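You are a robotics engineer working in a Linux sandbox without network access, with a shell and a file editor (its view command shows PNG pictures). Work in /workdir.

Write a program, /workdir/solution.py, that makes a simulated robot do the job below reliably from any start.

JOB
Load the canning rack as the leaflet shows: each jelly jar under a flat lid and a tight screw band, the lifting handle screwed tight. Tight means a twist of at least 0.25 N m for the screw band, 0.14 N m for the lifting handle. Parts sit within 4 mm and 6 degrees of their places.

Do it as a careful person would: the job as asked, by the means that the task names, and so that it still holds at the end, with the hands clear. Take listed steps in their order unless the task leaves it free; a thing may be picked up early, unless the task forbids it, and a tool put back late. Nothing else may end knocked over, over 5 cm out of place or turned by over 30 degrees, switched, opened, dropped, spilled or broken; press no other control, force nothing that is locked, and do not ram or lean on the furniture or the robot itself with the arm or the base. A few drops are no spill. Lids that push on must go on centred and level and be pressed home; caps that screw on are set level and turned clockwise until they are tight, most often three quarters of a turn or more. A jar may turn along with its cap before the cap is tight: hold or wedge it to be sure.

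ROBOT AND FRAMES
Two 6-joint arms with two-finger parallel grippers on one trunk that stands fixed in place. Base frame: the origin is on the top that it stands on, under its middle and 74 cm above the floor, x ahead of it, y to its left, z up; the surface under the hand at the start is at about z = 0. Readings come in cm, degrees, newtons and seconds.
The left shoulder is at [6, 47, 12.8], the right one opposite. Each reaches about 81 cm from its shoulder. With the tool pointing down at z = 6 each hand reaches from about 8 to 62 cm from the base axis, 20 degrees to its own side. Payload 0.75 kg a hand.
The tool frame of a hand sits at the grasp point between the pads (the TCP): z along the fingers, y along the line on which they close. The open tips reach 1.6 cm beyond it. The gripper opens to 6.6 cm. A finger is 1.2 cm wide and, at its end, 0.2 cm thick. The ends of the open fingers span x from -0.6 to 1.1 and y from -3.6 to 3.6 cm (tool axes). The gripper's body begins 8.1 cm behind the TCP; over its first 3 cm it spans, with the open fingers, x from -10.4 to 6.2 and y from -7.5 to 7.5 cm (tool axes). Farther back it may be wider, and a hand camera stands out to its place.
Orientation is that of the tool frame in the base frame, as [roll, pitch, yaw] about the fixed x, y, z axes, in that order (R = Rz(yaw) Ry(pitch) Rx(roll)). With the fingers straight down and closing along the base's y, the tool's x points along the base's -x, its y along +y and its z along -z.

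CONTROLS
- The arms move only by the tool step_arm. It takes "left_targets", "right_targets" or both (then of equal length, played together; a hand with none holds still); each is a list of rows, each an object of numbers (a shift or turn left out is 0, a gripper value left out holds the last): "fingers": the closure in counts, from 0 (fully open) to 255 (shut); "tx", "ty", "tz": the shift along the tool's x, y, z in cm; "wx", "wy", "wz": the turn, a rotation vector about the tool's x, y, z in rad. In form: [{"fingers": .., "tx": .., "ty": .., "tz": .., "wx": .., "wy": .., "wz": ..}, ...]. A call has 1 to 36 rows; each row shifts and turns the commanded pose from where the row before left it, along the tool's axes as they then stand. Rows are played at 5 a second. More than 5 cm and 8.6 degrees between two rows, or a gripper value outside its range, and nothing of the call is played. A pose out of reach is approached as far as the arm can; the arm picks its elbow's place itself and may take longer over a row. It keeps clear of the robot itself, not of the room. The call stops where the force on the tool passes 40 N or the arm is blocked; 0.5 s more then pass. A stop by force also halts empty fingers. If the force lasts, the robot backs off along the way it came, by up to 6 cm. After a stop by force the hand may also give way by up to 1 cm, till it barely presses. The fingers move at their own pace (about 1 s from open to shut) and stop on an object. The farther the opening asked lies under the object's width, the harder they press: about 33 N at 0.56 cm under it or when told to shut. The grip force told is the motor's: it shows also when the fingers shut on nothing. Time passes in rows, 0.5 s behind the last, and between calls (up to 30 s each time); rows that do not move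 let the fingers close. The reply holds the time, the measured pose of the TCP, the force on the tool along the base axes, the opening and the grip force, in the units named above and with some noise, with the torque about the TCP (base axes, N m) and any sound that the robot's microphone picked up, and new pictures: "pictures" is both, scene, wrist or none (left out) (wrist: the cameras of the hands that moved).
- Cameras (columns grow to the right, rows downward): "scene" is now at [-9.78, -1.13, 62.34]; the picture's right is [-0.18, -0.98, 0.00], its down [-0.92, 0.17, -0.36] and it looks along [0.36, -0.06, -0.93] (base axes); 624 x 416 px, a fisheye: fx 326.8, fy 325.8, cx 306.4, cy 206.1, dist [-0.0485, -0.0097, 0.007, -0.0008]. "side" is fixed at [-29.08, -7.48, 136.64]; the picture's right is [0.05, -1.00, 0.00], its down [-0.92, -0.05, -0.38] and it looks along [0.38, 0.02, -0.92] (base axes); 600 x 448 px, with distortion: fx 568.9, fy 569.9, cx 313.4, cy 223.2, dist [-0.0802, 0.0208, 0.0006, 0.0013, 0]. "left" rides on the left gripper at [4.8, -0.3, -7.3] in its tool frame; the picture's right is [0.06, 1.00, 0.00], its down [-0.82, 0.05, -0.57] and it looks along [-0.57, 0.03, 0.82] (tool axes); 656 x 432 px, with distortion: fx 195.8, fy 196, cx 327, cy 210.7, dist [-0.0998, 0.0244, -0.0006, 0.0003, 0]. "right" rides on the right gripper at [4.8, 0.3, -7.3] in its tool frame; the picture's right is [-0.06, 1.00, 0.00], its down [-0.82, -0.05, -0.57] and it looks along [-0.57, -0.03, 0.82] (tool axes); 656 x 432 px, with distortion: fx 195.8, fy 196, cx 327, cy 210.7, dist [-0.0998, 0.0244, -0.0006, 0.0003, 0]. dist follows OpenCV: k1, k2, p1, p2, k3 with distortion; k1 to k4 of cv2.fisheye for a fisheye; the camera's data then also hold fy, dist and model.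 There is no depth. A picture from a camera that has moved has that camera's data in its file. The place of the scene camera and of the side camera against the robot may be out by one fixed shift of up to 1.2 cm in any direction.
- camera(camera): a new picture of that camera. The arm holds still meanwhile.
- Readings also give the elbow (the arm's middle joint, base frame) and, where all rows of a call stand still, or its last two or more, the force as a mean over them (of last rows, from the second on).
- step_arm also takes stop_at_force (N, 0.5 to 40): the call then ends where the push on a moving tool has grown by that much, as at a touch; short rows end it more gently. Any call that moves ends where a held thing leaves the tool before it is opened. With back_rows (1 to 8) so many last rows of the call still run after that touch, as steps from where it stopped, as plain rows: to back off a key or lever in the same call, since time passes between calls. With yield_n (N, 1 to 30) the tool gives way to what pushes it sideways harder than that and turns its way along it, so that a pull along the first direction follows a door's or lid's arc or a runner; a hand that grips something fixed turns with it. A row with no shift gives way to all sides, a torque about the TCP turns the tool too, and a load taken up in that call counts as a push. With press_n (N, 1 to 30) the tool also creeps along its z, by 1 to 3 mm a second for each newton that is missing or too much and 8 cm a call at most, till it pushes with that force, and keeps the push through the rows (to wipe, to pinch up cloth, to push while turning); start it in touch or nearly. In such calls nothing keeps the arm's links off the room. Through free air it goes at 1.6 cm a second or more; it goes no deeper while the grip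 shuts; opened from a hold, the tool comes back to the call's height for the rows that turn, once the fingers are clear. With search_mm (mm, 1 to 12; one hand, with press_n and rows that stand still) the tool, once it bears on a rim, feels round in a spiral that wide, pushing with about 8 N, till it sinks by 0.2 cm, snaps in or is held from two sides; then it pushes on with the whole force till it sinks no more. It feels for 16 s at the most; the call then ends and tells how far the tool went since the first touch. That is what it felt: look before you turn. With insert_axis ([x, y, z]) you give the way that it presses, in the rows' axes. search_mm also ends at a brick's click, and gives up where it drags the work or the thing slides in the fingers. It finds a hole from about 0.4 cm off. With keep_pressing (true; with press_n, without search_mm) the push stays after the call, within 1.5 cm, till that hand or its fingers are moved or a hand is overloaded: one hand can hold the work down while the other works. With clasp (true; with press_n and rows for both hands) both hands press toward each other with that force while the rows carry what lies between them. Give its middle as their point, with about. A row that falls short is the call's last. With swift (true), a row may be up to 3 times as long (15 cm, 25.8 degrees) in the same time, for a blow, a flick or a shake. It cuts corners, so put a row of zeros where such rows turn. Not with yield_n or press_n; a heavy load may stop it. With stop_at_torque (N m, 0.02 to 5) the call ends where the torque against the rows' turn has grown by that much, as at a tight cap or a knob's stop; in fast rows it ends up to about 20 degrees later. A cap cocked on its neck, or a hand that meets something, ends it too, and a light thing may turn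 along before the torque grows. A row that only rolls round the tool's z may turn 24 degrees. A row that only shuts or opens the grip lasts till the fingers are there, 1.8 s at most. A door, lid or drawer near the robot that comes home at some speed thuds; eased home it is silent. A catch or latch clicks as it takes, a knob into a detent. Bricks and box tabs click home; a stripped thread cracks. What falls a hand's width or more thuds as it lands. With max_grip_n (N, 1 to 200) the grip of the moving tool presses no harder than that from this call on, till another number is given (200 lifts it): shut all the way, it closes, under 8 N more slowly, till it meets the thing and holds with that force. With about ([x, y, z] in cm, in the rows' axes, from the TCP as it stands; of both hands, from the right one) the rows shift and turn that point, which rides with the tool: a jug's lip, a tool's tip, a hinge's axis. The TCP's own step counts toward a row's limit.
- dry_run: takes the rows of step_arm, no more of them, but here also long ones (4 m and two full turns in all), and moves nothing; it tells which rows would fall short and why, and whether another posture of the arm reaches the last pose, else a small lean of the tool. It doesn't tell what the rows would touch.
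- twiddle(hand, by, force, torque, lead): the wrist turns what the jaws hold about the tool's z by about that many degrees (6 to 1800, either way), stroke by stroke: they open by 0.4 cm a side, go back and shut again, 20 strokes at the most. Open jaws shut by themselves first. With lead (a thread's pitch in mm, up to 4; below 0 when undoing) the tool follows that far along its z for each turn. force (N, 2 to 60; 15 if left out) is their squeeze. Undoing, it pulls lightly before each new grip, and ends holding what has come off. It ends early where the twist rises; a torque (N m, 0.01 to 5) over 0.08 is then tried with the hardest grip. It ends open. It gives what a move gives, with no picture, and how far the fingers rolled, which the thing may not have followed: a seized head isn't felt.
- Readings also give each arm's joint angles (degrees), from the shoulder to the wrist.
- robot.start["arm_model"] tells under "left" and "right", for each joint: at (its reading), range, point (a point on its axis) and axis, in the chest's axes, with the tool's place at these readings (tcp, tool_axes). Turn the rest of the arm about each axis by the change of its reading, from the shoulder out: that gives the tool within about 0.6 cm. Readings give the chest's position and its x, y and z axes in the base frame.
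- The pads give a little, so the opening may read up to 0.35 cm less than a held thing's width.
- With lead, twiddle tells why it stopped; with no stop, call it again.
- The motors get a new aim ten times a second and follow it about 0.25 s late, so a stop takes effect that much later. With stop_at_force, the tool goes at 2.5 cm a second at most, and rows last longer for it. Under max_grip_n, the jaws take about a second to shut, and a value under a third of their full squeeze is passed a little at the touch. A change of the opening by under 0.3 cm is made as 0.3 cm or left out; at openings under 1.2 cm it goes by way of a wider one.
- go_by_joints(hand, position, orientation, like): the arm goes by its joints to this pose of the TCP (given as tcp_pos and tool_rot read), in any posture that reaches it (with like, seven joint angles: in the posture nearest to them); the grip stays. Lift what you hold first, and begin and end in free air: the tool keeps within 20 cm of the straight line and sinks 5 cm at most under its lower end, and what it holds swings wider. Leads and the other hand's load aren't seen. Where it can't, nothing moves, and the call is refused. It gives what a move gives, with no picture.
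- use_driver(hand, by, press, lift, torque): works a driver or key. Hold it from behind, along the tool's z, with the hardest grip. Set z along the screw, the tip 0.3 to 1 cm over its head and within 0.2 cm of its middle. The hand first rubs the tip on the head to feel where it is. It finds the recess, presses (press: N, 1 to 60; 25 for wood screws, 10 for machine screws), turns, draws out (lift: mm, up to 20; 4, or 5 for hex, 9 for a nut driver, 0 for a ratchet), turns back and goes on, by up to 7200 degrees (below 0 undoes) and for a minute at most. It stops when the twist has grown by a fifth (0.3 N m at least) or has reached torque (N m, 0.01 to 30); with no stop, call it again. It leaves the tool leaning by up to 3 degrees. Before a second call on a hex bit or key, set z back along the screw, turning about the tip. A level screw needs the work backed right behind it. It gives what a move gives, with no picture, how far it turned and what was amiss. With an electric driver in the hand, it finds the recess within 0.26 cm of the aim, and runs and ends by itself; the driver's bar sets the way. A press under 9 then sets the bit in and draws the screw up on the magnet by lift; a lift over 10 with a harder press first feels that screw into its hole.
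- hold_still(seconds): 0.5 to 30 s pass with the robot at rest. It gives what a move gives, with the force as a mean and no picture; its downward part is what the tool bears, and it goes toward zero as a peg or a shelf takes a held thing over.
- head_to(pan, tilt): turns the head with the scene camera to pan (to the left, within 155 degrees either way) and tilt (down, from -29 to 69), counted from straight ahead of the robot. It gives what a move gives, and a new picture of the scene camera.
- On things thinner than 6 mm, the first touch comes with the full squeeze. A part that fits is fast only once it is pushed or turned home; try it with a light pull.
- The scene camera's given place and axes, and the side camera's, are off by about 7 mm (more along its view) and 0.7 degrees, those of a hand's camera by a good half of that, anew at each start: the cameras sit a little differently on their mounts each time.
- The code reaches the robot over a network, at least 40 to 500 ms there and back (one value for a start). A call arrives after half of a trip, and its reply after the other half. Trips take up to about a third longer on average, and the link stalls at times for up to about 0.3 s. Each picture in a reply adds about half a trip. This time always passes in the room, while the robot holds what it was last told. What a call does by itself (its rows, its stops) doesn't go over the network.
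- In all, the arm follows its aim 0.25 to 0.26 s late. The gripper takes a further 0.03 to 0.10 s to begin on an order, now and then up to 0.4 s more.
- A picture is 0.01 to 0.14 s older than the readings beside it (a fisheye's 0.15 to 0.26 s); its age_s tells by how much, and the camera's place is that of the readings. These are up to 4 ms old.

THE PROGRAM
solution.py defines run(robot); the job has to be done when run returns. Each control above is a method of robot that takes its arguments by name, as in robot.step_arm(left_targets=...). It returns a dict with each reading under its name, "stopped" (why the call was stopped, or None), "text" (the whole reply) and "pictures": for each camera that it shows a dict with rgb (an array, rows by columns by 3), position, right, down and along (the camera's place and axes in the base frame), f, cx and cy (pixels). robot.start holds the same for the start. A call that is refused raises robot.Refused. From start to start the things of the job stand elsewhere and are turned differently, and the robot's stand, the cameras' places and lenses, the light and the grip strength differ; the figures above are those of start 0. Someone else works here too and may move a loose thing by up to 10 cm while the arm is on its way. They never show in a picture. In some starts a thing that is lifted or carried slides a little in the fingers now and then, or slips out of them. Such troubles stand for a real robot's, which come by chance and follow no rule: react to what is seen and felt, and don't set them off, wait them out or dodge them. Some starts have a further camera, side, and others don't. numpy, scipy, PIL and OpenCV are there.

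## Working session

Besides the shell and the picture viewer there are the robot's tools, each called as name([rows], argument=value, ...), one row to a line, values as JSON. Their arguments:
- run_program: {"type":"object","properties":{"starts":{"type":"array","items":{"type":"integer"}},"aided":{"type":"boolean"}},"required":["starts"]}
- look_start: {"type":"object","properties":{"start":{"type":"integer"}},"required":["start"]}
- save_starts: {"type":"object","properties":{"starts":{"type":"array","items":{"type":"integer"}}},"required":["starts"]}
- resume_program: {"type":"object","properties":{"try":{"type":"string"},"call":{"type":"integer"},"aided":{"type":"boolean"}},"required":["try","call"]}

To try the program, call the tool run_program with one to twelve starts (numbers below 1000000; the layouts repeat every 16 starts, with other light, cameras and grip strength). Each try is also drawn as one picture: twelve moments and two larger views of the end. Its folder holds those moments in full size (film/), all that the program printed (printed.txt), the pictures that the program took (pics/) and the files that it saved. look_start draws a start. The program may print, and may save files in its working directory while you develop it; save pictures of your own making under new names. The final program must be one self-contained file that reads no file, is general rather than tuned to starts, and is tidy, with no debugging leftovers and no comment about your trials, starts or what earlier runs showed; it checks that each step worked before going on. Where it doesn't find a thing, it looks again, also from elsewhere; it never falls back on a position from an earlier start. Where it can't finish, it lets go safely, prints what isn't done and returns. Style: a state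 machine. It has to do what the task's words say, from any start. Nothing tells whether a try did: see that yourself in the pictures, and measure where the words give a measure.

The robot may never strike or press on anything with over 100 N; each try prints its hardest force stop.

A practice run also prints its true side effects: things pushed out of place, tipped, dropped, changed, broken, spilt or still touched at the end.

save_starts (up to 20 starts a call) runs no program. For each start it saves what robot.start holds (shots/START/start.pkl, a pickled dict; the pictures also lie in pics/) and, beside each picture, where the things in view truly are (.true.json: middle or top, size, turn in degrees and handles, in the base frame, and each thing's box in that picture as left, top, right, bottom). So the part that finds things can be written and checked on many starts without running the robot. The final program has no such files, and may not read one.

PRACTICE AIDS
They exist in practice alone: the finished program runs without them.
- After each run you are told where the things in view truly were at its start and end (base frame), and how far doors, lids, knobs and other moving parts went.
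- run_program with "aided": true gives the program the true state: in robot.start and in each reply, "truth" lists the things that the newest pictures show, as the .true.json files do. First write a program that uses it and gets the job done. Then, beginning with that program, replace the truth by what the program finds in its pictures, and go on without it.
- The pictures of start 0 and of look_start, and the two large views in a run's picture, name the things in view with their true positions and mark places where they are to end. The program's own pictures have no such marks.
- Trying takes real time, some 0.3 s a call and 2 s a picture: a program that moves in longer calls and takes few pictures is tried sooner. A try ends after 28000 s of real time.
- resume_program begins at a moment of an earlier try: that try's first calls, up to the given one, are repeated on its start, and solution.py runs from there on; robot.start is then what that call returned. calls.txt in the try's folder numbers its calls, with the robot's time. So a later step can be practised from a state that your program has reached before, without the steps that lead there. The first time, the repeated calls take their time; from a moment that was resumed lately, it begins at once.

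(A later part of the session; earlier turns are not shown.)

```bash
cd /workdir; cat src/e_room.py
```

```text
# ---------------------------------------------------------------- room to move

def block(front, rear, step):
    """Points on the skin of a block between two rectangles, each given as z, x0, x1, y0, y1."""
    points = []
    for t in np.linspace(0, 1, int(abs(front[0] - rear[0]) / step) + 2):
        z, x0, x1, y0, y1 = np.array(front) * (1 - t) + np.array(rear) * t
        xs, ys = (np.linspace(low, high, int((high - low) / step) + 2) for low, high in ((x0, x1), (y0, y1)))
        points += [(x, y, z) for x in xs for y in ys if t in (0, 1) or x in xs[[0, -1]] or y in ys[[0, -1]]]
    return np.array(points)


FINGER = np.r_[block((1.6, -0.28, 0.82, 0, 0.25), (-2.4, -1.6, 1.75, 0.3, 2.0), 0.6),
               block((-2.4, -1.6, 1.75, 0.3, 2.0), (-4.5, -2.5, 2.5, 0.4, 2.8), 1.1),
               block((-4.5, -2.5, 2.5, 0.4, 2.8), (-7.4, -2.2, 2.2, 0.4, 2.7), 1.5)]
BODY = np.r_[block((-7.4, -2.8, 2.8, -7.5, 7.5), (-10, -2.8, 2.8, -7.5, 7.5), 1.6),
             block((-7.1, 2.8, 6.2, -1.4, 1.4), (-9.4, 2.8, 6.2, -1.4, 1.4), 1.3),
             block((-8.6, -4.2, 1.5, -2.4, 2.4), (-13.5, -4.2, 1.5, -2.4, 2.4), 2.5),
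             block((-9.8, -11.3, -9, -2.6, 2.6), (-13.5, -9, -4, -2.6, 2.6), 1.5),
             block((-13.5, -3, 3, -3, 3), (-23, -3, 3, -3, 3), 2.5)]


@lru_cache
def hand_shape(opening):
    finger = FINGER + [0, opening / 2, 0]
    return np.r_[finger, finger * [1, -1, 1], BODY]


def arm_shape(arm, p, R, opening=FULL_OPENING):
    """Points on the skin of a hand in a pose, and of its forearm."""
    q = arm.model.joints(p, R)
    elbow = arm.shoulder + UPPER_ARM * (rot_z(q[0]) @ rot_y(q[1] + UPPER_BEND))[:, 2]
    forearm = np.linspace(p - HAND * R[:, 2], elbow, 10)[:, None] + 3.3 * CIRCLE @ (rot_z(q[0]) @ rot_y(q[1] + q[2])).T
    return np.r_[p + hand_shape(opening) @ R.T, forearm.reshape(-1, 3)]


def outline_of(thing):
    """Points round both ends and the middle of a part."""
    ring = thing.kind.radius * CIRCLE @ turn_onto(UP, thing.axis).T
    return np.concatenate([thing.p + thing.axis * thing.kind.height * t + ring for t in (0, 0.5, 1)])


def columns_of(thing):
    """Upright cylinders (x, y, radius, top) that enclose a part."""
    kind, tilt = thing.kind, np.sin(lean(thing.axis))
    along = np.linspace(kind.height, 0, int(kind.height * tilt / 1.5) + 1 + thing.astray)
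    return [(*point[:2], kind.radius, point[2] + kind.radius * tilt) for point in thing.p + along[:, None] * thing.axis]


def distance_to(points, columns):
    """The least distance, up to 4, of some points from some upright cylinders."""
    low, high = points.min(axis=0) - 4, points.max(axis=0) + 4
    centres, radii = columns[:, :2], columns[:, 2:3]
    near = columns[np.all((centres + radii > low[:2]) & (centres - radii < high[:2]), axis=1) & (columns[:, 3] > low[2])]
    beside = np.hypot(points[:, None, 0] - near[:, 0], points[:, None, 1] - near[:, 1]) - near[:, 2]
    return float(np.maximum(beside, points[:, None, 2] - near[:, 3]).min(initial=4.0))


def hold_of(kind, pitch=0.0):
    """How an upright part sits in a hand that takes it from above at this pitch, in the tool frame."""
    axis = facing(0, pitch).T @ UP
    return Thing(kind, [kind.offset, 0, PAD_Z] - axis * (kind.grip - PAD_Z), axis)


def pose_for(load, point, heading):
    """The pose of a hand whose load stands upright with its underside at point."""
    R = facing(heading)
    R = turn_onto(R @ load.axis, UP) @ R
    return point - R @ load.p, R


def entry_of(kind, p, R):
    """Where the fingers of a grip from above are drawn back just clear of the part."""
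    return p + R[:, 2] * (kind.height - kind.grip + TIP + 0.7) / R[2, 2]


def side_pose(point, heading, elevation):
    """The pose in which the pads pinch point, the fingers coming in along heading and sloping down."""
    R = facing(heading, elevation - np.pi / 2)
    return point - R @ [PAD_X, 0, PAD_Z], R


def way_in(p, R):
    """The poses by which a slanting hand comes to a grip: high behind it, behind it, at it."""
    return [(p - 6 * R[:, 2] + 8 * UP, R), (p - 6 * R[:, 2], R), (p - 3 * R[:, 2], R), (p, R)]


def pinches(thing):
    """All ways to pinch a part: the point between the pads, the hand's directions across and along, and the width."""
    kind, level = thing.kind, unit(np.cross(thing.axis, UP) + [1e-9, 0, 0])
    for outward in (from_vector(thing.axis * turn) @ level for turn in np.arange(0, 360, 15) * DEG):
        for height, width, least, most in ANY_GRIPS[kind] if abs(outward[2]) < 0.3 else ():
            for slant in (slant for slant in range(-174, 181, 6) if least <= abs(slant) <= most):
                yield thing.p + height * thing.axis, outward, from_vector(outward * slant * DEG) @ -thing.axis, width
        for across in (thing.axis, -thing.axis) if kind in (LID, BAND) and abs(thing.axis[2]) < 0.6 else ():
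            yield thing.middle + (kind.radius - 0.7) * outward, across, -outward, kind.height


def laying(load):
    """How a load is laid on the table as upright as the hand allows: the tilt that is left in degrees, the direction
    in the tool frame that then points up, and the height of the TCP."""
    turn, outline = unit(to_vector(turn_onto(load.axis, -UP)) + 1e-9), outline_of(load)
    for tilt in (0, *TOPPLING) if load.kind in (LID, BAND) else (0, 90):
        up = from_vector(turn * tilt * DEG) @ load.axis
        resting, clear = -(outline @ up).min(), 0.6 - (BODY @ up).min()
        if clear - resting < 2.3 * (tilt in TOPPLING) and up[2] < 0:
            return tilt, up, max(resting, clear)
    return 180, -UP, outline[:, 2].max()


def laid(load, point, heading):
    """The pose of a hand as it lays its load on point."""
    _, up, height = laying(load)
    R = turn_onto(facing(heading) @ up, UP) @ facing(heading)
    return at_height(point - R @ load.middle, height), R


def any_grips(thing):
    """Poses in which a hand could take a part however it lies, with their widths; those that help most come first."""
    floor, grips = max(outline_of(thing)[:, 2].min(), 0) + (-0.2 if thing.kind is LID else 0.2), []
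    for point, across, along, width in pinches(thing):
        if lean(-along) < 72 * DEG:
            R = np.c_[np.cross(across, along), across, along]
            p = point - R @ [PAD_X, 0, 0.8]
            short = floor - p[2] - (hand_shape(opening_for(width)) @ R[2]).min()
            if short < 0.85:
                p = p + max(short, 0) * UP
                tilt, up, _ = laying(thing.relative(p, R))
                cost = tilt / 60 + 1.5 * (tilt > 70) + 0.5 * (lean(-along) ** 2 + lean(-up) ** 2) + 4 * abs(across[2])
                grips.append((cost + 0.5 * (width == thing.kind.height), p, R, width))
    return sorted(grips, key=lambda grip: grip[0])


def opening_for(width):
    return min(width + 1.4, FULL_OPENING)


def approach(thing, p, R):
    """The poses by which a hand comes to a part however it lies: above, then just clear of it."""
    entry = p - (thing.kind.radius + 1.8) * R[:, 2]
    return at_height(entry, max(entry[2] + 4, 13)), entry


class Room:
    """What stands on the table and in the rack, and how the hands get at it."""

    MAST = [(0, 0, 5.6, 5.5), (0, 0, 4.3, 13), (-2, 0, 3.2, 35), (-6, 0, 4, 60)]

    def __init__(self, calibration, arms):
        self.calibration, self.arms = calibration, arms
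        self.scenery, self.things, self.guesses, self.racked = [], [], [], {}
        self.phantoms, self.mishaps, self.upset = [], [], set()

    # ------------------------------------------------------------ what is where

    def place(self, number):
        return self.calibration.rack if number == STUD else self.calibration.cup(number)

    def record(self, number, thing):
        self.racked[thing.kind, number] = thing.relative(self.calibration.rack, rot_z(self.calibration.rack_turn))

    def part(self, kind, number):
        return self.racked[kind, number].carried(self.calibration.rack, rot_z(self.calibration.rack_turn))

    def parts(self):
        return self.things + [self.part(*key) for key in self.racked]

    def loose(self, kind):
        return [thing for thing in self.things if thing.kind is kind]

    def empty(self, kind):
        return [number for number in kind.places if (kind, number) not in self.racked]

    def due(self, kind):
        """How many parts of a kind must still be on the table."""
        return max(len(self.empty(kind)) - sum(arm.load is not None and arm.load.kind is kind for arm in self.arms), 0)

    def missing(self):
        return [kind for kind in LEAFLET_ORDER if len(self.loose(kind)) < self.due(kind)]

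    def find(self, view, centre, half):
        """What looks like parts that are still due in a view, leaving out the robot, the rack and the leaflet."""
        rack, blind = self.calibration.rack, view.blind.copy()
        screens = self.MAST[:2] + [(*rack[:2], PLATE_R + 0.5, CUP_Z)] + [column for column in self.scenery if column[3] > 1]
        screens += [column for key in self.racked for column in columns_of(self.part(*key))]
        for x, y, _ in (arm.shoulder for arm in self.arms):
            screens += [(x, y, 10.8, 2), (x, y, 6, 9), (x, y, 3.5, 16), (x - 12, y, 6, 6), (x - 17, y, 6, 6)]
        for x, y, radius, top in screens:
            view.hide(np.r_[radius * CIRCLE, radius * CIRCLE + top * UP] + [x, y, 0])
        found, view.blind = find_things(view, centre, half), blind
        return [thing for thing in found
                if self.due(thing.kind) and all(gap(thing.middle, screen) > screen[2] + 0.5 for screen in screens)]

    def update(self, found, doubted):
        """Takes in the parts found in a view; doubted ones that were not found stay only while some are missing."""
        for thing in doubted:
            thing.score, thing.looks = 0.0, 0
        things = found + [thing for thing in self.things
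                          if all(gap(thing.middle, new.middle) > (4 if new.kind is thing.kind else 2.5) for new in found)]
        self.things = sorted(things, key=lambda thing: -bool(thing.looks) - thing.score)
        self.things = [thing for kind in LEAFLET_ORDER for thing in self.loose(kind)[:self.due(kind)]]

    def survey(self, view):
        """Takes stock from a view of the whole table."""
        self.scenery = find_scenery(view, self.calibration.rack)
        for arm in self.arms:
            view.hide(arm.p + 1.15 * hand_shape(FULL_OPENING) @ arm.R.T)
        self.guesses = self.find(view, np.add(TABLE_HIGH, TABLE_LOW) / 2, np.subtract(TABLE_HIGH, TABLE_LOW) / 2 + 4)
        found = [thing for thing in distinct(self.guesses) if thing.score > LEAST_GUESS[thing.kind]
                 and not any(other.kind is thing.kind and gap(other.middle, thing.middle) < 2 for other in self.phantoms)]
        self.update(found, self.things)

    def refresh(self, view, centre):
        """Measures the loose parts round centre in the view of a hand, and returns them."""
        known = [thing for thing in self.things if gap(thing.middle, centre) < 14 and view.shows(thing)]
        self.guesses = self.find(view, centre, 18)
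        located = [(locate(view, guess), guess in known) for guess in self.guesses + known]
        seen = distinct(thing for thing, expected in located if thing and (expected or thing.score > 0.76))
        self.update(seen, known)
        return [thing for thing in seen if thing in self.things]

    def suspects(self, kind):
        """Where the last view hinted at a part of a kind that is not accounted for."""
        guesses = [guess for guess in self.guesses if guess.kind is kind and guess.score > 0.45 * LEAST_GUESS[kind]
                   and all(gap(guess.middle, thing.middle) > 3 for thing in self.things)]
        return [guess.middle for guess in distinct(guesses)[:3]]

    def screen(self, view):
        """Tells a view what the parts in the rack hide from it."""
        view.screens = [(x, y, radius - 0.1, top - 0.3) for key in self.racked for x, y, radius, top in columns_of(self.part(*key))]
        return view

    def examine(self, views, kind, centre, leniency):
        """Takes in the parts of a kind that views from all round centre show, however they lie."""
        racked, loose = [self.part(*key) for key in self.racked if key[0] is kind], []
        for thing in find_anyhow([self.screen(view) for view in views], kind, centre, leniency):
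            number = min(kind.places, key=lambda number: gap(self.place(number), thing.p))
            if number in self.empty(kind) and self.is_seated(thing, number):
                self.record(number, Thing(kind, thing.p))
            elif all(np.linalg.norm(thing.middle - other.middle) > (4 if kind is JAR else 1.2) for other in racked):
                thing.looks = thing.looks if gap(thing.middle, centre) < 4.5 else 1
                loose.append(self.at_rest(thing))
        self.update(loose, [])

    def is_seated(self, thing, number):
        kind = thing.kind
        if kind in BELOW and (BELOW[kind], number) not in self.racked:
            return False
        axis = self.part(JAR, number).p if kind in BELOW else self.place(number)
        return (lean(thing.axis) < 6 * DEG and gap(thing.p, axis) < (0.3 if kind is LID else 0.6)
                and SEAT_Z[kind] - 0.4 < thing.p[2] < TOUCH_Z[kind] + 0.3)

    def at_rest(self, thing):
        """A part put exactly as it rests on the table or on a peg, if it nearly is so; else it is astray."""
        kind, neighbour = thing.kind, distance_to(outline_of(thing) * [1, 1, 0], self.columns(thing.middle)) <= 0
        slack = 6 if neighbour and thing.middle[2] > kind.height / 2 else 14
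        rests = [(UP, z + kind.height / 2) for z in (LID_RESTS if kind is LID else [0])] + [(-UP, kind.height / 2)]
        rests += [(unit(thing.axis * [1, 1, 0] + 1e-9), kind.radius)] * (kind in (JAR, HANDLE))
        for axis, z in rests if gap(thing.middle, self.calibration.rack) > PLATE_R + 1 else ():
            if axis @ thing.axis > np.cos(slack * DEG) and abs(thing.middle[2] - z) < 0.25 + slack / 50:
                return thing.moved(at_height(thing.middle, z), axis)
        thing.astray = True
        return thing

    # ------------------------------------------------------------ what is in the way

    def columns(self, ignore=None):
        """All that is in the way, but for the parts round the point ignore."""
        rack = self.calibration.rack
        columns = self.MAST + self.scenery + [(*rack[:2], PLATE_R, PLATE_Z), (*rack[:2], 0.9, STUD_Z)]
        columns += [(*self.place(number)[:2], CUP_R + 0.2, CUP_Z) for number in CUPS]
        columns += [(*arm.shoulder[:2], *size) for arm in self.arms for size in ((10.2, 2.5), (8.5, 21))]
        for thing in self.parts():
            if ignore is None or gap(thing.middle, ignore) > 2:
                columns += columns_of(thing)
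        return np.array(columns)

    def ceiling(self):
        """The height above which a hand passes over all parts, even over a lost one that lies on others."""
        lost = any(kind in self.upset for kind in self.missing())
        return max([JAR.height + PLATE_Z + 5.5 * lost] + [column[3] for thing in self.parts() for column in columns_of(thing)])

    def clearance(self, arm, poses, ignore=None, load=None, opening=FULL_OPENING):
        """How close an arm, and a load given in the frame of its hand, come to anything in these poses."""
        columns, least = self.columns(ignore), np.inf
        for p, R in poses:
            shape = arm_shape(arm, p, R, opening)
            shape = shape if load is None else np.r_[shape, outline_of(load.carried(p, R))]
            least = min(least, distance_to(shape, columns), p[2] + (BODY @ R[2]).min(), max(WALL_Y - np.abs(shape[:, 1]).max(), 0.3))
        return least

    def dislike(self, p, R):
        """How much a pose is like those that a hand was bound for when something went wrong."""
        return sum(np.exp(-(angle_between(R, other_R) / (25 * DEG)) ** 2)
                   for other_p, other_R in self.mishaps if gap(p, other_p) < 9)

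    # ------------------------------------------------------------ plans

    def overreach(self, shift):
        """How far the places of the rack, once it is shifted, lie beyond easy reach or too near the leaflet."""
        places = [self.place(number) + shift for number in (*CUPS, STUD)]
        gaps = np.array([[gap(place, arm.shoulder) for arm in self.arms] for place in places])
        crowding = [SLANT_ROOM + column[2] - gap(place, column) for column in self.scenery if column[3] > 1 for place in places]
        return max(gaps.min(axis=1).max() - CUP_REACH, gaps[STUD].min() - STUD_REACH, gaps.max() - SLANT_REACH, *crowding)

    def plan_shift(self):
        """The least shift that brings the empty rack within reach; None if there is no need or no room for one."""
        if self.racked or self.overreach(0) < 0.8:
            return None
        rack, others = self.calibration.rack, self.scenery + [column for thing in self.things for column in columns_of(thing)]
        shifts = (length * towards(turn * DEG) for length in np.arange(1, 8, 0.5) for turn in range(0, 360, 10))
        return next((shift for shift in shifts if self.overreach(shift) < 0 and all(
            gap(rack + shift, other) > min(PLATE_R + other[2] + 0.5, gap(rack, other)) for other in others)), None)

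    def plan_heading(self, arm, load, point, liked=0.0, spare=0.0):
        """Score and heading of the best pose in which a load stands at point; liked counts from the arm's bearing."""
        options, bearing = [], arm.bearing(point)
        for turn in np.arange(-165, 166, 15) * DEG:
            p, R = pose_for(load, point, bearing + turn)
            entry = entry_of(load.kind, p, R)
            if arm.reaches(p, R) and arm.reaches(entry + spare * towards(bearing), R):
                room = self.clearance(arm, [(p, R), (entry, R), (entry + 5 * UP, R)], point)
                if room > 0.2 + spare / 2:
                    options.append((min(room, 2.5) - 0.3 * abs(turn - liked) - self.dislike(p, R), bearing + turn))
        return max(options, default=None)

    def can_grip(self, arm, thing, spare=0.5):
        """Whether the hand can take a part with its fingers straight down."""
        return self.plan_heading(arm, hold_of(thing.kind), thing.p, spare=spare) is not None

    def plan_grip(self, arm, thing, liked=0.0):
        """The pose in which to take an upright part from above, leaning only if there is little room."""
        options = []
        for pitch in np.array([0, 10, -10, 20, -20, 28, -28]) * DEG:
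            hold = hold_of(thing.kind, pitch)
            plan = self.plan_heading(arm, hold, thing.p, liked, spare=0.5 if pitch else 0)
            if plan:
                options.append((plan[0] - 3 * abs(pitch) - bool(pitch), pose_for(hold, thing.p, plan[1])))
                if options[-1][0] > 0.3:
                    break
        return max(options, key=lambda option: option[0])[1] if options else None

    def free_spots(self, kind, arms):
        """Places on the table for a part within reach of these arms, the roomiest first."""
        columns = self.columns()
        spots = np.mgrid[4:42:1.0, -45:45:1.0].reshape(2, -1).T
        radii = np.array([np.linalg.norm(spots - arm.shoulder[:2], axis=1) for arm in arms])
        room = (np.linalg.norm(spots[:, None] - columns[:, :2], axis=2) - columns[:, 2]
                - np.clip(columns[:, 3] - 3, 0, 6) * 0.3).min(axis=1) - kind.radius
        score = np.minimum(room, 9) - 0.3 * np.maximum(radii.max(axis=0) - 48, 0) - 0.3 * np.maximum(12 - spots[:, 0], 0)
        usable = (room > 0.5) & (radii.min(axis=0) > 22) & (radii.max(axis=0) < 58)
        return [Thing(kind, at_height(spots[k], 0)) for k in np.argsort(-score) if usable[k]][:90]

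    def plan_relay(self, arm, taker):
        """A spot, and a heading, at which arm sets its load down for taker."""
        for spot in self.free_spots(arm.load.kind, [arm, taker]):
            plan = self.can_grip(taker, spot) and self.plan_heading(arm, arm.load, spot.p, spare=0.5)
            if plan:
                return spot, plan[1]
        return None

    def side_grips(self, arm, point, headings, elevations, sweep):
        """Slanting grips on point that stay clear while turned by sweep either way: room, heading, elevation."""
        grips = []
        for heading in headings:
            for elevation in elevations:
                poses = [side_pose(point, heading - sweep, elevation)] + way_in(*side_pose(point, heading + sweep, elevation))
                if all(arm.reaches(*pose) for pose in poses):
                    grips.append((self.clearance(arm, poses, point), heading, elevation))
        return [grip for grip in grips if grip[0] > 0.3]

    def plan_two_hands(self, axis):
        """Which arm holds the jar at axis and which turns its band, each with its heading and elevation."""
        low, high, best = at_height(axis, HOLD_Z), at_height(axis, TURN_Z), (-np.inf, None)
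        for holder, turner in (self.arms, self.arms[::-1]):
            holds = self.side_grips(holder, low, np.arange(0, 360, 10) * DEG, np.array([19, 23, 27, 32]) * DEG, 0)
            turns = holds and self.side_grips(turner, high, turner.bearing(axis) + np.arange(-70, 71, 10) * DEG,
                                              np.array([41, 45, 55, 65, 75]) * DEG, SWEEP)
            shapes = [arm_shape(holder, *side_pose(low, *hold[1:]), 5.8) for hold in holds]
            for turn_room, heading, elevation in turns:
                poses = [side_pose(high, heading + side, elevation) for side in (-SWEEP, SWEEP)]
                tree = cKDTree(np.concatenate([arm_shape(turner, *pose, 5.8) for pose in poses]))
                cost = 0.2 * abs(elevation - 58 * DEG) + 0.4 * self.dislike(*poses[1])
                for (hold_room, *hold), shape in zip(holds, shapes):
                    askew = abs(wrap(heading - hold[0] - np.pi))
                    rooms = np.minimum([hold_room, turn_room, tree.query(shape, distance_upper_bound=2)[0].min() - 0.1], 2)
                    score = rooms.min() + 0.2 * (rooms.mean() - askew) - cost - 0.4 * self.dislike(*side_pose(low, *hold))
                    if rooms.min() > 0.15 and askew < 55 * DEG and score > best[0]:
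                        best = score, ((holder, *hold), (turner, heading, elevation))
        return best[1]

    def plan_any_grip(self, thing):
        """The arm, pose and width with which to take a part however it lies."""
        best = -np.inf, None
        for cost, p, R, width in any_grips(thing):
            above, entry = approach(thing, p, R)
            for arm in (arm for arm in self.arms if 1.5 - cost > best[0] and arm.reaches(p, R) and arm.reaches(entry, R)):
                ways = ([(p + 0.5 * UP, R)], [(point, R) for point in (p - 1.6 * R[:, 2], entry, above, p + 3 * UP, p + 8 * UP)])
                rooms = np.minimum([self.clearance(arm, way, thing.middle, opening=opening_for(width)) for way in ways], 1.5)
                score = rooms.mean() - 4 * max(0.15 - rooms.min(), 0) - cost - 1.5 * self.dislike(p, R) - 0.01 * gap(p, arm.shoulder)
                if rooms.min() > -0.25 and score > best[0]:
                    best = score, (arm, p, R, width)
        return best[1]

    def layings(self, arm, taker):
        """Spots, and headings, at which arm can lay down a load that it holds anyhow, for taker; the best first."""
        load = arm.load
        for spot in self.free_spots(load.kind, [arm, taker]):
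            options = []
            for turn in np.arange(-165, 166, 15) * DEG if self.can_grip(taker, spot) else ():
                p, R = laid(load, spot.p, arm.bearing(spot.p) + turn)
                poses = way_in(p, R) + [(p + 9 * UP, R)]
                if all(arm.reaches(*pose) for pose in poses):
                    room, q = self.clearance(arm, poses, load=load), arm.model.joints(p, R)
                    cost = 0.5 * abs(q[3]) + 0.1 * abs(q[5]) + 0.3 * q[4] + self.dislike(p, R)
                    options += [(min(room, 2) - cost, arm.bearing(spot.p) + turn)] if room > 0.5 else []
            yield from ((spot, heading) for _, heading in sorted(options, reverse=True))

    def plan_laying(self, arm, taker):
        """The best laying after which a part that cannot be stood up at once can be gripped in a better way."""
        tilt, fallback = laying(arm.load)[0], None
        for spot, heading in islice(self.layings(arm, taker), 50):
            thing, fallback = arm.load.carried(*laid(arm.load, spot.p, heading)), fallback or (spot, heading)
            grip = tilt >= 90 and self.plan_any_grip(thing)
            if tilt < 90 or (grip and laying(thing.relative(*grip[1:3]))[0] < tilt):
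                return spot, heading
        return fallback
```

```bash
cd /workdir; cat src/d_arm.py; cat src/a_geometry.py
```

```text
# ---------------------------------------------------------------- one arm

class Trouble(Exception):
    """A step did not work out; it may be tried again."""


class Arm:
    """Moves one hand to true poses, making up for the play of its joints."""

    def __init__(self, robot, side, calibration):
        start = robot.start
        self.robot, self.side = robot, side
        self.sign = 1 if side == "left" else -1
        self.shoulder = np.array(start["chest position"]) + start["arm_model"][side]["point"][1]
        self.read(start)
        self.aim = self.q.copy()
        self.play, self.bias, self.sag = JOINT_PLAY.copy(), np.zeros(6), np.zeros(6)
        self.goal, self.load, self.width = self.q, None, 0.0
        view = View(start["pictures"][side])
        p, R = forward(self.q)
        self.model = ArmModel(calibration, int(side == "right"), self.shoulder,
                              R.T @ (view.p - self.shoulder - p), R.T @ view.R)

    def read(self, reply):
        R = Rotation.from_euler("xyz", reply[self.side + "_tool_rot"], degrees=True).as_matrix()
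        self.q = inverse(reply[self.side + "_tcp_pos"] - self.shoulder, R)
        self.opening, self.squeeze = reply[self.side + "_opening"], reply[self.side + "_gripper_force"]
        self.force, self.twist = np.array(reply[self.side + "_force"]), reply[self.side + "_moment"][2]

    @property
    def p(self):
        return self.model.tool(self.q)[0]

    @property
    def R(self):
        return self.model.tool(self.q)[1]

    @property
    def heading(self):
        return heading_of(-self.R[:, 0])

    def bearing(self, p):
        return heading_of(p - self.shoulder)

    def polar(self, bearing, radius, z):
        return at_height(self.shoulder + radius * towards(bearing), z)

    def reaches(self, p, R):
        q = self.model.joints(p, R)
        return bool(np.all(q > JOINT_LOW) and np.all(q < JOINT_HIGH))

    def eased(self, p, R):
        """The orientation R, leant outwards as far as it takes to reach p."""
        across = towards(self.bearing(p) - np.pi / 2)
        for angle in np.arange(0, 30) * DEG:
            leant = from_vector(across * angle) @ R
            if self.model.joints(p, leant)[2] > JOINT_LOW[2]:
                return leant
        return R

    def send(self, rows, **options):
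        try:
            reply = self.robot.step_arm(**{self.side + "_targets": rows}, **options)
        except self.robot.Refused as refusal:
            raise Trouble(f"the {self.side} arm refused a move: {refusal}")
        self.read(reply)
        if reply["stopped"] or any("out of reach" in key for key in reply):
            self.aim = self.q.copy()
            raise Trouble(f"the {self.side} hand was stopped: {reply['stopped'] or 'out of reach'}")
        return reply

    def command(self, aims, rest=0, **options):
        """Plays joint aims, in as many rows as the limits ask for."""
        steps = [self.aim]
        for aim in aims:
            (p0, R0), (p1, R1) = forward(steps[-1]), forward(aim)
            turn = max(angle_between(R0, R1), abs(aim[5] - steps[-1][5]))
            most = 23 * DEG if np.array_equal(aim[:5], steps[-1][:5]) else 8.2 * DEG
            parts = np.ceil(max(np.linalg.norm(p1 - p0) / 4.5, turn / most, 1))
            steps.extend(np.linspace(steps[-1], aim, int(parts) + 1)[1:])
        steps += steps[-1:] * rest
        for first in range(0, len(steps) - 1, 36):
            poses = [forward(step) for step in steps[first:first + 37]]
            rows = [np.r_[R0.T @ (p1 - p0), to_vector(R0.T @ R1)] for (p0, R0), (p1, R1) in zip(poses, poses[1:])]
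            rows = [dict(zip(("tx", "ty", "tz", "wx", "wy", "wz"), row.round(6).tolist())) for row in rows]
            reply = self.send(rows, **options)
            self.aim = steps[first + len(rows)]
        return reply

    def follow(self, path, rest=0, free=True):
        """Follows joint angles, each aim leading its joint by the play; in free air it learns that play."""
        before, q, aim, way, aims = self.q, self.q, self.aim, np.zeros(6), []
        for target in np.clip(path, JOINT_LOW[5] - 2 * DEG, JOINT_HIGH + 2 * DEG):
            moves = np.abs(target - q) > 0.05 * DEG
            way = np.where(moves, np.sign(target - q), way)
            q = np.where(moves, target, q)
            aim = np.where(moves, q + self.bias + way * self.play, aim)
            aims.append(aim)
        self.goal = q
        reply = self.command(aims, rest)
        if free:
            stuck = (self.q - before) / (q - before + 1e-9) < 0.3
            short = 0.7 * (q - self.q) * np.abs(way) + 0.15 * JOINT_PLAY * way * stuck
            play = np.clip(self.play + short * way / 2, 0.6 * JOINT_PLAY, 2 * JOINT_PLAY)
            self.bias, self.play = self.bias + short - way * (play - self.play), play
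            self.sag = self.sag + 0.15 * (self.bias - self.sag) * np.abs(way)
        return reply

    def line(self, p, R, step, start=None):
        """Joint angles along a straight line of the tool."""
        p0, R0 = self.model.tool(self.q if start is None else start)
        turn = to_vector(R @ R0.T)
        count = int(np.ceil(max(np.linalg.norm(p - p0) / step, np.linalg.norm(turn) / (5 * DEG), 1)))
        return [self.model.joints(p0 + t * (p - p0), from_vector(t * turn) @ R0)
                for t in np.arange(1, count + 1) / count]

    def arc(self, p, R, start=None):
        """Joint angles along a curve round the shoulder, the wrist turning evenly."""
        q0, q1 = self.q if start is None else start, self.model.joints(p, R)
        p0, R0 = self.model.tool(q0)
        ends = np.array([[self.bearing(end), gap(end, self.shoulder), end[2]] for end in (p0, p)])
        swing, roll = ends[1, 0] - ends[0, 0], q1[5] - q0[5]
        rest = to_vector((rot_z(swing) @ R0 @ rot_z(roll)).T @ R)
        turn = max(abs(swing - roll), abs(roll) / 1.5) + np.linalg.norm(rest)
        count = int(np.ceil(max(np.linalg.norm(p - p0) / 3.0, turn / (7.5 * DEG), 1)))
        path = []
        for t in np.arange(1, count + 1) / count:
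            on_way = self.polar(*(ends[0] + t * (ends[1] - ends[0])))
            turned = rot_z(t * swing) @ R0 @ rot_z(t * roll) @ from_vector(t * rest)
            path.append(self.model.joints(on_way, self.eased(on_way, turned)))
        return path

    def swing(self, p, R, start=None):
        """Joint angles of a way on which all joints turn evenly."""
        q0, q1 = self.q if start is None else start, self.model.joints(p, R)
        return list(np.linspace(q0, q1, int(np.max(np.abs(q1 - q0)) / (4 * DEG)) + 2)[1:])

    def move(self, p, R, step=1.5):
        self.follow(self.line(p, R, step))

    def trimmed(self, p, R, slack):
        """Joint angles for a pose; large joints within slack stay, and the wrist makes up for them."""
        q = self.model.joints(p, R)
        q[:3] = np.where(np.abs(q - self.q)[:3] < np.array(slack) * DEG, self.q[:3], q[:3])
        tcp, axes = self.model.tool(q)
        wrist = tcp - HAND * axes[:, 2]
        along = unit(p - wrist)
        return self.model.joints(wrist + HAND * along, turn_onto(R[:, 2], along) @ R)

    def settle(self, p, R, across=0.07, along=0.25):
        """Corrects the pose till the tool is within these distances of it, across and along the fingers."""
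        for _ in range(8):
            miss = R.T @ (p - self.p)
            if np.hypot(*miss[:2]) < across and abs(miss[2]) < along and angle_between(R, self.R) < 1.2 * DEG:
                return
            self.follow([self.trimmed(p, R, (0.25, along, 0.25))], rest=1)
        if np.linalg.norm(p - self.p) > 0.8:
            raise Trouble(f"the {self.side} hand does not get to {np.round(p, 1)}")

    def creep(self, p, R, way, step):
        """Goes along way to p a short step at a time, till it meets something; tells how much is left."""
        free, stalls, left = (self.aim, self.bias, self.play, self.sag), 0, (p - self.p) @ way
        while left > 0.12 and stalls < (3 if -self.force @ way < 20 else 2):
            asked = left / np.ceil(left / step)
            self.follow([self.trimmed(p - (left - asked) * way, R, (0.2, 0, 0.12))], rest=1)
            left, gain = (p - self.p) @ way, left - (p - self.p) @ way
            free, stalls = ((self.aim, self.bias, self.play, self.sag), 0) if gain > 0.4 * asked else (free, stalls + 1)
        aim, self.bias, self.play, self.sag = free
        if left > 0.12:
            self.command([aim])
        return left

    def screw(self, axis, roll, force):
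        """Rolls the wrist to an angle over an upright axis, pressing down by the springs of shoulder and elbow."""
        q = self.model.joints(at_height(axis, self.p[2]), facing(self.heading))
        levers = gap(axis, self.shoulder) - np.array([0, UPPER_ARM * np.sin(q[1] + UPPER_BEND)])
        aim = (q + self.bias)[:5]
        aim[1:3] += force * levers / JOINT_SPRING + [self.play[1], 0]
        self.command([np.r_[aim, self.aim[5]], np.r_[aim, roll]], rest=1)

    def roll_to(self, angle):
        self.command([np.r_[self.aim[:5], angle]], rest=1)

    def relax(self, elbow=np.inf):
        """Aims each joint at the middle of its play, so that it neither pushes nor drifts; the elbow's aim changes
        by no more than the given angle."""
        aim = self.q + (self.bias + 2 * self.sag) / 3
        aim[2] = np.clip(aim[2], self.aim[2] - elbow, self.aim[2] + elbow)
        self.command([aim])

    def set_fingers(self, opening, **options):
        counts = float(np.clip(255 * (1 - opening / FULL_OPENING), 0, 255))
        self.send([{"fingers": counts}, {"fingers": counts}], **options)

    def close_on(self, kind, width):
        self.relax(elbow=0.25 * DEG)
        self.set_fingers(0, max_grip_n=kind.squeeze)
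        self.width = width
        if abs(self.opening - width) > 0.35:
            raise Trouble(f"the fingers did not get the {kind.name}")

    def release(self, opening=FULL_OPENING):
        self.relax()
        self.load = None
        self.set_fingers(opening, max_grip_n=200)

    def still_holds(self):
        return abs(self.opening - self.width) < min(0.45, 0.75 * self.width)

    def look(self):
        """A picture of the hand camera in its true pose, the fingers marked as blind."""
        reply = self.send([{"tz": 0.0}], pictures="wrist")
        view = View(reply["pictures"].get(self.side) or self.robot.camera(camera=self.side)["pictures"][self.side])
        view.p, view.R = self.model.camera(self.q)
        p, R = self.model.mount()
        for solid in finger_solids(self.opening):
            corners = np.clip(view.pixels((solid - p) @ R), -3000, 3000).astype(np.int32)
            cv2.fillConvexPoly(view.blind, cv2.convexHull(corners), 1.0)
        return view

    def check_rack(self, view):
        """Learns from the holes of the rack in a fresh view; tells whether they were seen."""
        calibration = self.model.calibration
        sighting = sight_rack(view, calibration.rack, calibration.rack_turn)
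        good = sighting is not None and self.model.add_rack(self.q, sighting)
        view.p, view.R = self.model.camera(self.q)
        return good
"""Loads a canning rack: four jars, four flat lids, four screw bands, then the lifting handle.

Lengths are in cm, angles in radians unless marked with DEG. The holes of the rack serve as a
calibration target, so that each arm learns where its hand truly is; every grasp and every
placement is then aimed with the hand camera.
"""
from collections import Counter, namedtuple
from functools import cached_property, lru_cache
from itertools import chain, islice, product

import cv2
import numpy as np
from scipy import ndimage
from scipy.optimize import least_squares, linear_sum_assignment
from scipy.spatial import cKDTree
from scipy.spatial.transform import Rotation

DEG = np.pi / 180
UP = np.array([0.0, 0.0, 1.0])
CIRCLE = np.array([[np.cos(a), np.sin(a), 0.0] for a in np.arange(12) * np.pi / 6])

# The arms
UPPER_ARM, UPPER_BEND, FOREARM, HAND = np.hypot(30, 6), np.arctan2(6, 30), 30.0, 19.98
JOINT_LOW = np.array([-165, -95, 41, -160, 15, -170]) * DEG
JOINT_HIGH = np.array([165, 66, 172, 160, 121, 170]) * DEG
JOINT_PLAY = np.array([0.14, 0.90, 0.50, 0.18, 0.32, 0.10]) * DEG
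JOINT_SPRING = 260 / DEG  # of shoulder and elbow, in N cm for each radian
FULL_OPENING, TIP, PAD_X, PAD_Z = 6.6, 1.6, 0.27, 1.1

# The rack
HOLE_PITCH, PLATE_R, PLATE_Z = 1.2, 10.1, 0.7
CUP_OFFSET, CUP_R, CUP_Z = 4.6, 3.24, 2.85
STUD_Z = 3.4
CUP_REACH, STUD_REACH, SLANT_REACH = 54.5, 52.5, 71.5  # how far from its shoulder an upright or a slanting hand works
SLANT_ROOM = 8.5  # what a slanting hand needs beside a cup

# The parts: their places in the rack, their size, where the TCP stands over their underside and off
# their axis, and the width and force of the grip
Kind = namedtuple("Kind", "name places radius height grip offset width squeeze")
CUPS, STUD = (0, 1, 2, 3), 4
JAR = Kind("jar", CUPS, 2.8, 6.6, 5.3, PAD_X, 5.5, 200)
LID = Kind("lid", CUPS, 2.5, 0.45, 1.42, PAD_X, 4.85, 12)
BAND = Kind("band", CUPS, 2.85, 1.5, 2.0, 0.1, 5.55, 200)
HANDLE = Kind("handle", (STUD,), 1.5, 11.3, 10.6, 0.1, 2.85, 200)
RACK = Kind("rack", (), PLATE_R, STUD_Z, 4.0, PAD_X, 0.55, 15)
LEAFLET_ORDER, SCREWED, BELOW = (JAR, LID, BAND, HANDLE), (BAND, HANDLE), {LID: JAR, BAND: LID}
KNOB_Z, JELLY_Z = 10.15, 6.3
BOARD_Z, LID_RESTS = 0.7, (0.0, 1.5)  # a lid rests on the table or on a peg of the board

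# Grips across a part that lies anyhow: height, width, and the least and most degrees between its axis and the hand
ANY_GRIPS = {JAR: ((4.0, 5.5, 0, 180), (2.2, 5.5, 120, 180)), LID: ((0.22, 4.85, 0, 180),), BAND: ((0.75, 5.55, 0, 180),),
             HANDLE: ((6.8, 0.9, 52, 124), (3.5, 0.9, 52, 124), (KNOB_Z, 2.85, 0, 25))}
TOPPLING = (30, 45, 58, 66)  # tilts in degrees from which a lid or a band comes to lie the right way up

# The edges that the parts show: of cylinders (radius, from, to), and arcs (radius, height, near side 1 or far side -1)
PROFILES = {JAR: ([], [(2.1, 6.6, 1), (2.17, 6.0, -1)]),
            LID: ([], [(2.5, 0.3, 0)]),
            BAND: ([(2.79, 0.0, 1.45)], [(2.0, 1.5, 0)]),
            HANDLE: ([(1.48, 0.2, 0.7), (0.5, 0.7, 9.1), (1.43, 9.15, 10.98)], [])}

TIPPED_JAR = ([(2.47, 0.35, 4.6), (2.08, 4.6, 6.1)], [])

# Rings (radius, height) on which the parts show their colours
COLOURED = {JAR: ((1.6, 1.5), (1.6, 3.5), (1.4, 5.5)), LID: ((0.7, 0.25), (1.5, 0.25), (2.2, 0.25)),
            BAND: ((2.2, 1.3), (2.6, 1.3)), HANDLE: ((0.8, 9.6), (0.8, 10.6))}
LEAST_COLOUR = {JAR: 0.55, LID: 0.88, BAND: 0.4, HANDLE: 0.45}
LEAST_GUESS = {JAR: 0.25, LID: 0.55, BAND: 0.45, HANDLE: 0.3}
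LEAST_EDGES = {JAR: 0.7, LID: 0.76, BAND: 0.72, HANDLE: 0.63}
LEAST_IN_RACK = {JAR: 0.85, LID: 0.6, BAND: 0.85, HANDLE: 0.7}

# The part of the table that is searched, and how the leaflet leans: how far behind its foot, how high
TABLE_LOW, TABLE_HIGH, WALL_Y = (-9, -68), (66, 68), 69
LEAFLET_SLOPE = ((1.5, 6), (3.5, 12), (5.5, 18), (7.5, 27))

# Heights of the parts' undersides in the rack: where they first touch, and where they end
TOUCH_Z = {JAR: PLATE_Z, LID: 7.1, BAND: 6.85, HANDLE: 2.5}
SEAT_Z = {JAR: PLATE_Z, LID: 7.1, BAND: 6.25, HANDLE: 2.0}

# Tightening a band: heights of the two grips, half the turning hand's sweep, which spans one of the band's sixteen
# facets, and the twists to reach (N m)
HOLD_Z, TURN_Z, SWEEP = 4.2, 7.3, 12 * DEG
HOLDER_TWIST, TURNER_TWIST, HANDLE_TWIST = 0.38, 0.55, 0.27
LIGHT_PRESS, FIRM_PRESS, FULL_SQUEEZE = 5.0, 9.0, 33.0
MAX_SWEEPS, MAX_HANDLE_STEPS = 20, 170
PATIENCE = 140  # states that may pass without progress

# Looks at the rack for calibration: how far short of it and aside, how high, turn and pitch in degrees
CALIBRATION_POSES = ((5, 0, 16, 0, 15), (2, -3, 13, 50, 15), (2, 3, 13, -50, 15), (12, 0, 12, 0, -15),
                     (0, 0, 17, 150, 0), (0, 0, 17, -150, 0), (8, 0, 20, 0, 20))


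def rot_y(a):
    c, s = np.cos(a), np.sin(a)
    return np.array([[c, 0, s], [0, 1, 0], [-s, 0, c]])


def rot_z(a):
    c, s = np.cos(a), np.sin(a)
    return np.array([[c, -s, 0], [s, c, 0], [0, 0, 1]])


def from_vector(v):
    return cv2.Rodrigues(np.asarray(v, float))[0]


def to_vector(R):
    return Rotation.from_matrix(R).as_rotvec()


def unit(v):
    return v / np.linalg.norm(v, axis=-1, keepdims=True)


def wrap(a, period=2 * np.pi):
    return (a + period / 2) % period - period / 2


def at_height(p, z):
    return np.array([p[0], p[1], z], float)


def towards(heading):
    return np.array([np.cos(heading), np.sin(heading), 0.0])


def heading_of(direction):
    return float(np.arctan2(direction[1], direction[0]))


def gap(a, b):
    """Distance between two points as seen from above."""
    return float(np.hypot(a[0] - b[0], a[1] - b[1]))


def lean(axis):
    """Angle between a direction and the vertical."""
    return float(np.arccos(np.clip(axis[2], -1, 1)))


def angle_between(R0, R1):
    return float(np.linalg.norm(to_vector(R0.T @ R1)))


def turn_onto(a, b):
    """The smallest rotation that takes direction a to direction b."""
    normal = np.cross(a, b) + [1e-12, 0, 0]
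    return from_vector(unit(normal) * np.arctan2(np.linalg.norm(normal), a @ b))


def facing(heading, pitch=0.0):
    """Fingers down, the hand camera looking towards heading; a pitch below 0 points them ahead."""
    return rot_z(heading) @ rot_y(pitch) @ np.diag([-1.0, 1.0, -1.0])


def forward(q, longer=(0.0, 0.0)):
    """Tool pose for joint angles q, measured from the shoulder."""
    waist = rot_z(q[0])
    forearm = waist @ rot_y(q[1] + q[2])
    R = forearm @ rot_z(q[3]) @ rot_y(q[4]) @ rot_z(q[5])
    elbow = (waist @ rot_y(q[1] + UPPER_BEND))[:, 2] * (UPPER_ARM + longer[0])
    return elbow + forearm[:, 2] * (FOREARM + longer[1]) + R[:, 2] * HAND, R


def inverse(p, R, longer=(0.0, 0.0)):
    """Joint angles for a tool pose measured from the shoulder; beyond reach the arm is stretched."""
    upper, fore = UPPER_ARM + longer[0], FOREARM + longer[1]
    wrist = p - R[:, 2] * HAND
    bend = np.arccos(np.clip((wrist @ wrist - upper ** 2 - fore ** 2) / (2 * upper * fore), -1, 1))
    rise = np.arctan2(np.hypot(*wrist[:2]), wrist[2]) - np.arctan2(fore * np.sin(bend), upper + fore * np.cos(bend))
    waist = np.arctan2(wrist[1], wrist[0])
    M = (rot_z(waist) @ rot_y(rise + bend)).T @ R
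    return np.array([waist, rise - UPPER_BEND, bend + UPPER_BEND, np.arctan2(M[1, 2], M[0, 2]),
                     np.arccos(np.clip(M[2, 2], -1, 1)), np.arctan2(M[2, 1], -M[2, 0])])


class Thing:
    """A part: the middle of its underside, its axis, how clearly and in how many close views it was seen, and
    whether it is astray, that is, not simply upright on the table or on a peg."""

    def __init__(self, kind, p, axis=UP):
        self.kind, self.p, self.axis = kind, np.array(p, float), np.array(axis, float)
        self.score, self.looks, self.astray = 0.0, 0, lean(self.axis) > 1 * DEG

    @property
    def middle(self):
        return self.p + self.axis * self.kind.height / 2

    def carried(self, p, R):
        """A thing given in the frame (p, R), as seen from outside."""
        return Thing(self.kind, p + R @ self.p, R @ self.axis)

    def relative(self, p, R):
        return Thing(self.kind, R.T @ (self.p - p), R.T @ self.axis)

    def moved(self, middle, axis):
        thing = posed_at(self.kind, middle, axis)
        thing.score, thing.looks = self.score, self.looks
        return thing

    def flipped(self):
        return self.moved(self.middle, -self.axis)


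def posed_at(kind, middle, axis):
    return Thing(kind, middle - axis * kind.height / 2, axis)


class View:
    """A picture with its lens and the pose of its camera."""

    def __init__(self, picture):
        self.rgb = picture["rgb"].astype(np.float32)
        self.K = np.array([[picture["f"], 0, picture["cx"]],
                           [0, picture.get("fy", picture["f"]), picture["cy"]], [0, 0, 1.0]])
        self.fisheye = picture.get("model") == "fisheye"
        self.dist = np.array(picture.get("dist", np.zeros(5)), float)
        self.p = np.array(picture["position"], float)
        u, _, vt = np.linalg.svd(np.array([picture["right"], picture["down"], picture["along"]], float).T)
        self.R = u @ vt
        self.blind = np.zeros(self.rgb.shape[:2], np.float32)
        self.screens = []

    @cached_property
    def colours(self):
        return Colours(self.rgb)

    def pixels(self, local):
        z = np.maximum(local[..., 2], 1e-2)
        x, y, k = local[..., 0] / z, local[..., 1] / z, self.dist
        r2 = x * x + y * y
        if self.fisheye:
            r = np.sqrt(r2) + 1e-12
            t = np.arctan(r)
            scale = t * (1 + t ** 2 * (k[0] + t ** 2 * (k[1] + t ** 2 * (k[2] + t ** 2 * k[3])))) / r
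            u, v = x * scale, y * scale
        else:
            r2 = np.minimum(r2, 9.0)
            scale = 1 + r2 * (k[0] + r2 * (k[1] + r2 * k[4]))
            u = x * scale + 2 * k[2] * x * y + k[3] * (r2 + 2 * x * x)
            v = y * scale + k[2] * (r2 + 2 * y * y) + 2 * k[3] * x * y
        return np.stack([self.K[0, 0] * u + self.K[0, 2], self.K[1, 1] * v + self.K[1, 2]], -1)

    def project(self, points):
        return self.pixels((np.asarray(points, float) - self.p) @ self.R)

    @staticmethod
    def sample(image, uv, outside=0):
        uv = np.clip(uv, -1e4, 1e4).astype(np.float32)
        grid = uv if uv.ndim == 3 else uv[None]
        values = cv2.remap(image, grid[..., 0], grid[..., 1], cv2.INTER_LINEAR,
                           borderMode=cv2.BORDER_CONSTANT, borderValue=outside)
        return values if uv.ndim == 3 else values[0]

    def sees(self, uv):
        return self.sample(self.blind, uv, outside=1) < 0.05

    def in_sight(self, points):
        """Which points are in the picture and not behind one of its screens, upright cylinders (x, y, radius, top)."""
        clear, rays = self.sees(self.project(points)), self.p - points
        for x, y, radius, top in self.screens:
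            offset = [x, y] - points[..., :2]
            nearest = (offset * rays[..., :2]).sum(axis=-1) / ((rays[..., :2] ** 2).sum(axis=-1) + 1e-9)
            along = np.clip(nearest, 0, (top - points[..., 2]) / rays[..., 2])
            clear &= (points[..., 2] > top) | (np.linalg.norm(offset - along[..., None] * rays[..., :2], axis=-1) > radius)
        return clear

    def hide(self, points):
        """Marks what a convex body with these corners covers as blind."""
        points = points[unit(points - self.p) @ self.R[:, 2] > 0.15]
        if len(points) > 2:
            cv2.fillConvexPoly(self.blind, cv2.convexHull(np.clip(self.project(points), -3000, 3000).astype(np.int32)), 1.0)

    def shows(self, thing):
        around = thing.middle + thing.kind.radius * np.array([[1, 0, 0], [-1, 0, 0], [0, 1, 0], [0, -1, 0]])
        return bool(np.all(self.sees(self.project(around))))


class Plan:
    """A view redrawn from above on the level plane through centre."""

    def __init__(self, view, centre, half, step):
        half = np.broadcast_to(half, 2)
        self.view, self.step, self.z = view, step, centre[2]
        self.origin = np.array(centre[:2]) - half
        x, y = np.meshgrid(*(self.origin[k] + np.arange(0, 2 * half[k], step) for k in (0, 1)), indexing="ij")
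        self.xy = np.stack([x, y], -1)
        self.uv = view.project(np.dstack([x, y, np.full_like(x, self.z)]))
        self.seen = view.sees(self.uv)

    def draw(self, image):
        return self.view.sample(image, self.uv)

    def point(self, index):
        return at_height(self.origin + np.asarray(index) * self.step, self.z)
```

```bash
cd /workdir; for d in runs/026_* runs/027_* runs/029_*; do echo "$d  first pic: $(stat -c %y $(ls $d/pics/*.png | head -1) | cut -c12-19)  printed: $(stat -c %y $d/printed.txt | cut -c12-19) calls: $(wc -l < $d/calls.txt) last: $(tail -1 $d/calls.txt | cut -c1-60)"; done; cat runs/029_start313/printed.txt | head -30; cat /tmp/h2.py
```

```text
runs/026_start300  first pic: 00:00:00  printed: 19:09:55 calls: 946 last: 946 1680.3 s step_arm
runs/026_start301  first pic: 00:00:00  printed: 19:04:46 calls: 904 last: 904 1794.2 s step_arm
runs/026_start302  first pic: 00:00:00  printed: 19:29:48 calls: 1253 last: 1253 2136.4 s step_arm
runs/026_start303  first pic: 00:00:00  printed: 19:18:00 calls: 1113 last: 1113 2169.6 s step_arm
runs/026_start304  first pic: 00:00:00  printed: 19:23:28 calls: 1305 last: 1305 2572.8 s step_arm
runs/026_start305  first pic: 00:00:00  printed: 19:07:45 calls: 1048 last: 1048 1648.0 s step_arm
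runs/026_start306  first pic: 00:00:00  printed: 19:10:00 calls: 1018 last: 1018 1627.5 s step_arm
runs/026_start307  first pic: 00:00:00  printed: 19:08:19 calls: 1071 last: 1071 1676.8 s step_arm
runs/027_start205  first pic: 00:00:00  printed: 21:16:38 calls: 973 last: 973 1587.3 s step_arm
runs/027_start212  first pic: 00:00:00  printed: 21:20:57 calls: 1170 last: 1170 1831.0 s step_arm
runs/027_start214  first pic: 00:00:00  printed: 21:27:54 calls: 1079 last: 1079 2028.8 s step_arm
runs/027_start215  first pic: 00:00:00  printed: 21:21:33 calls: 980 last: 980 1872.9 s step_arm
runs/027_start301  first pic: 00:00:00  printed: 21:14:12 calls: 927 last: 927 1543.0 s step_arm
runs/027_start303  first pic: 00:00:00  printed: 21:23:38 calls: 1004 last: 1004 1886.7 s step_arm
runs/029_start308  first pic: 00:00:00  printed: 23:19:31 calls: 1671 last: 1671 3512.8 s step_arm
runs/029_start309  first pic: 00:00:00  printed: 22:46:28 calls: 1094 last: 1094 1753.8 s step_arm
runs/029_start310  first pic: 00:00:00  printed: 22:44:17 calls: 1053 last: 1053 1625.3 s step_arm
runs/029_start311  first pic: 00:00:00  printed: 22:49:51 calls: 1063 last: 1063 1841.8 s step_arm
runs/029_start312  first pic: 00:00:00  printed: 22:40:02 calls: 1062 last: 1062 2326.8 s step_arm
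runs/029_start313  first pic: 00:00:00  printed: 22:46:22 calls: 1120 last: 1120 2306.4 s step_arm
screw_band: the fingers did not get the band
inspect: the band is not in its place
fetch_anyhow: the band cannot be gripped where it is
fetch_anyhow: the band cannot be gripped where it is
fetch_anyhow: the band cannot be gripped where it is
fetch_anyhow: the band cannot be gripped where it is
fetch_anyhow: the band cannot be gripped where it is
fetch_anyhow: the band cannot be gripped where it is
fetch_anyhow: the band cannot be gripped where it is
fetch_anyhow: the band cannot be gripped where it is
fetch_anyhow: the band cannot be gripped where it is
fetch_anyhow: the band cannot be gripped where it is
Not done: bands: 1 not in place, 4 not tight.
Not done: handles: 1 not in place, 1 not tight.
exec(open('/workdir/dev/data.py').read())
np.set_printoptions(precision=2,suppress=True,linewidth=200)
MOUNT={'left':([4.8,-0.3,-7.3],[[0.06,1,0],[-0.82,0.05,-0.57],[-0.57,0.03,0.82]]),'right':([4.8,0.3,-7.3],[[-0.06,1,0],[-0.82,-0.05,-0.57],[-0.57,-0.03,0.82]])}
def toolview(f,opening=5.55):
    j=json.load(open(f[:-4]+'.json')); v=View(dict(j,rgb=cv2.imread(f)[...,::-1])); side=f[:-4].split('_')[-1]
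    p,R=MOUNT[side]; U,_,Vt=np.linalg.svd(np.array(R).T); R=U@Vt; T=facing(0)
    v.raw=(v.p,v.R); v.p,v.R=T@np.array(p)+[0,0,20],T@R
    for solid in finger_solids(opening): cv2.fillConvexPoly(v.blind,cv2.convexHull(np.clip(v.pixels((solid-p)@R),-3000,3000).astype(np.int32)),1.0)
    return v,np.array([0,0,20.]),T
def fit(f):
    v,p,R=toolview(f); load=hold_of(BAND); none,steps=np.zeros(3),np.arange(-0.8,0.81,0.1)
    fr=[(R[:,0],none,steps),(R[:,1],none,steps[4:-4:2]),(R[:,2],none,steps[::2]),(none,R[:,1]/5,2*steps[::2]),(none,R[:,0]/50,[0])]
    t=fit_outline([v],load.carried(p,R),fr); l=t.relative(p,R)
    print(f.split('/')[-1],'score %.2f'%t.score,'p',l.p,'top',l.p+1.5*l.axis,'tilt %.1f'%(np.arctan2(l.axis[0],-l.axis[2])/DEG),'cam',v.raw[0])
if __name__=='__main__':
    for f in '400_left 402_left 456_right 458_right 516_right 545_left 547_left 601_right 629_left 631_left'.split(): fit('/workdir/runs/029_start313/pics/'+f+'.png')
```

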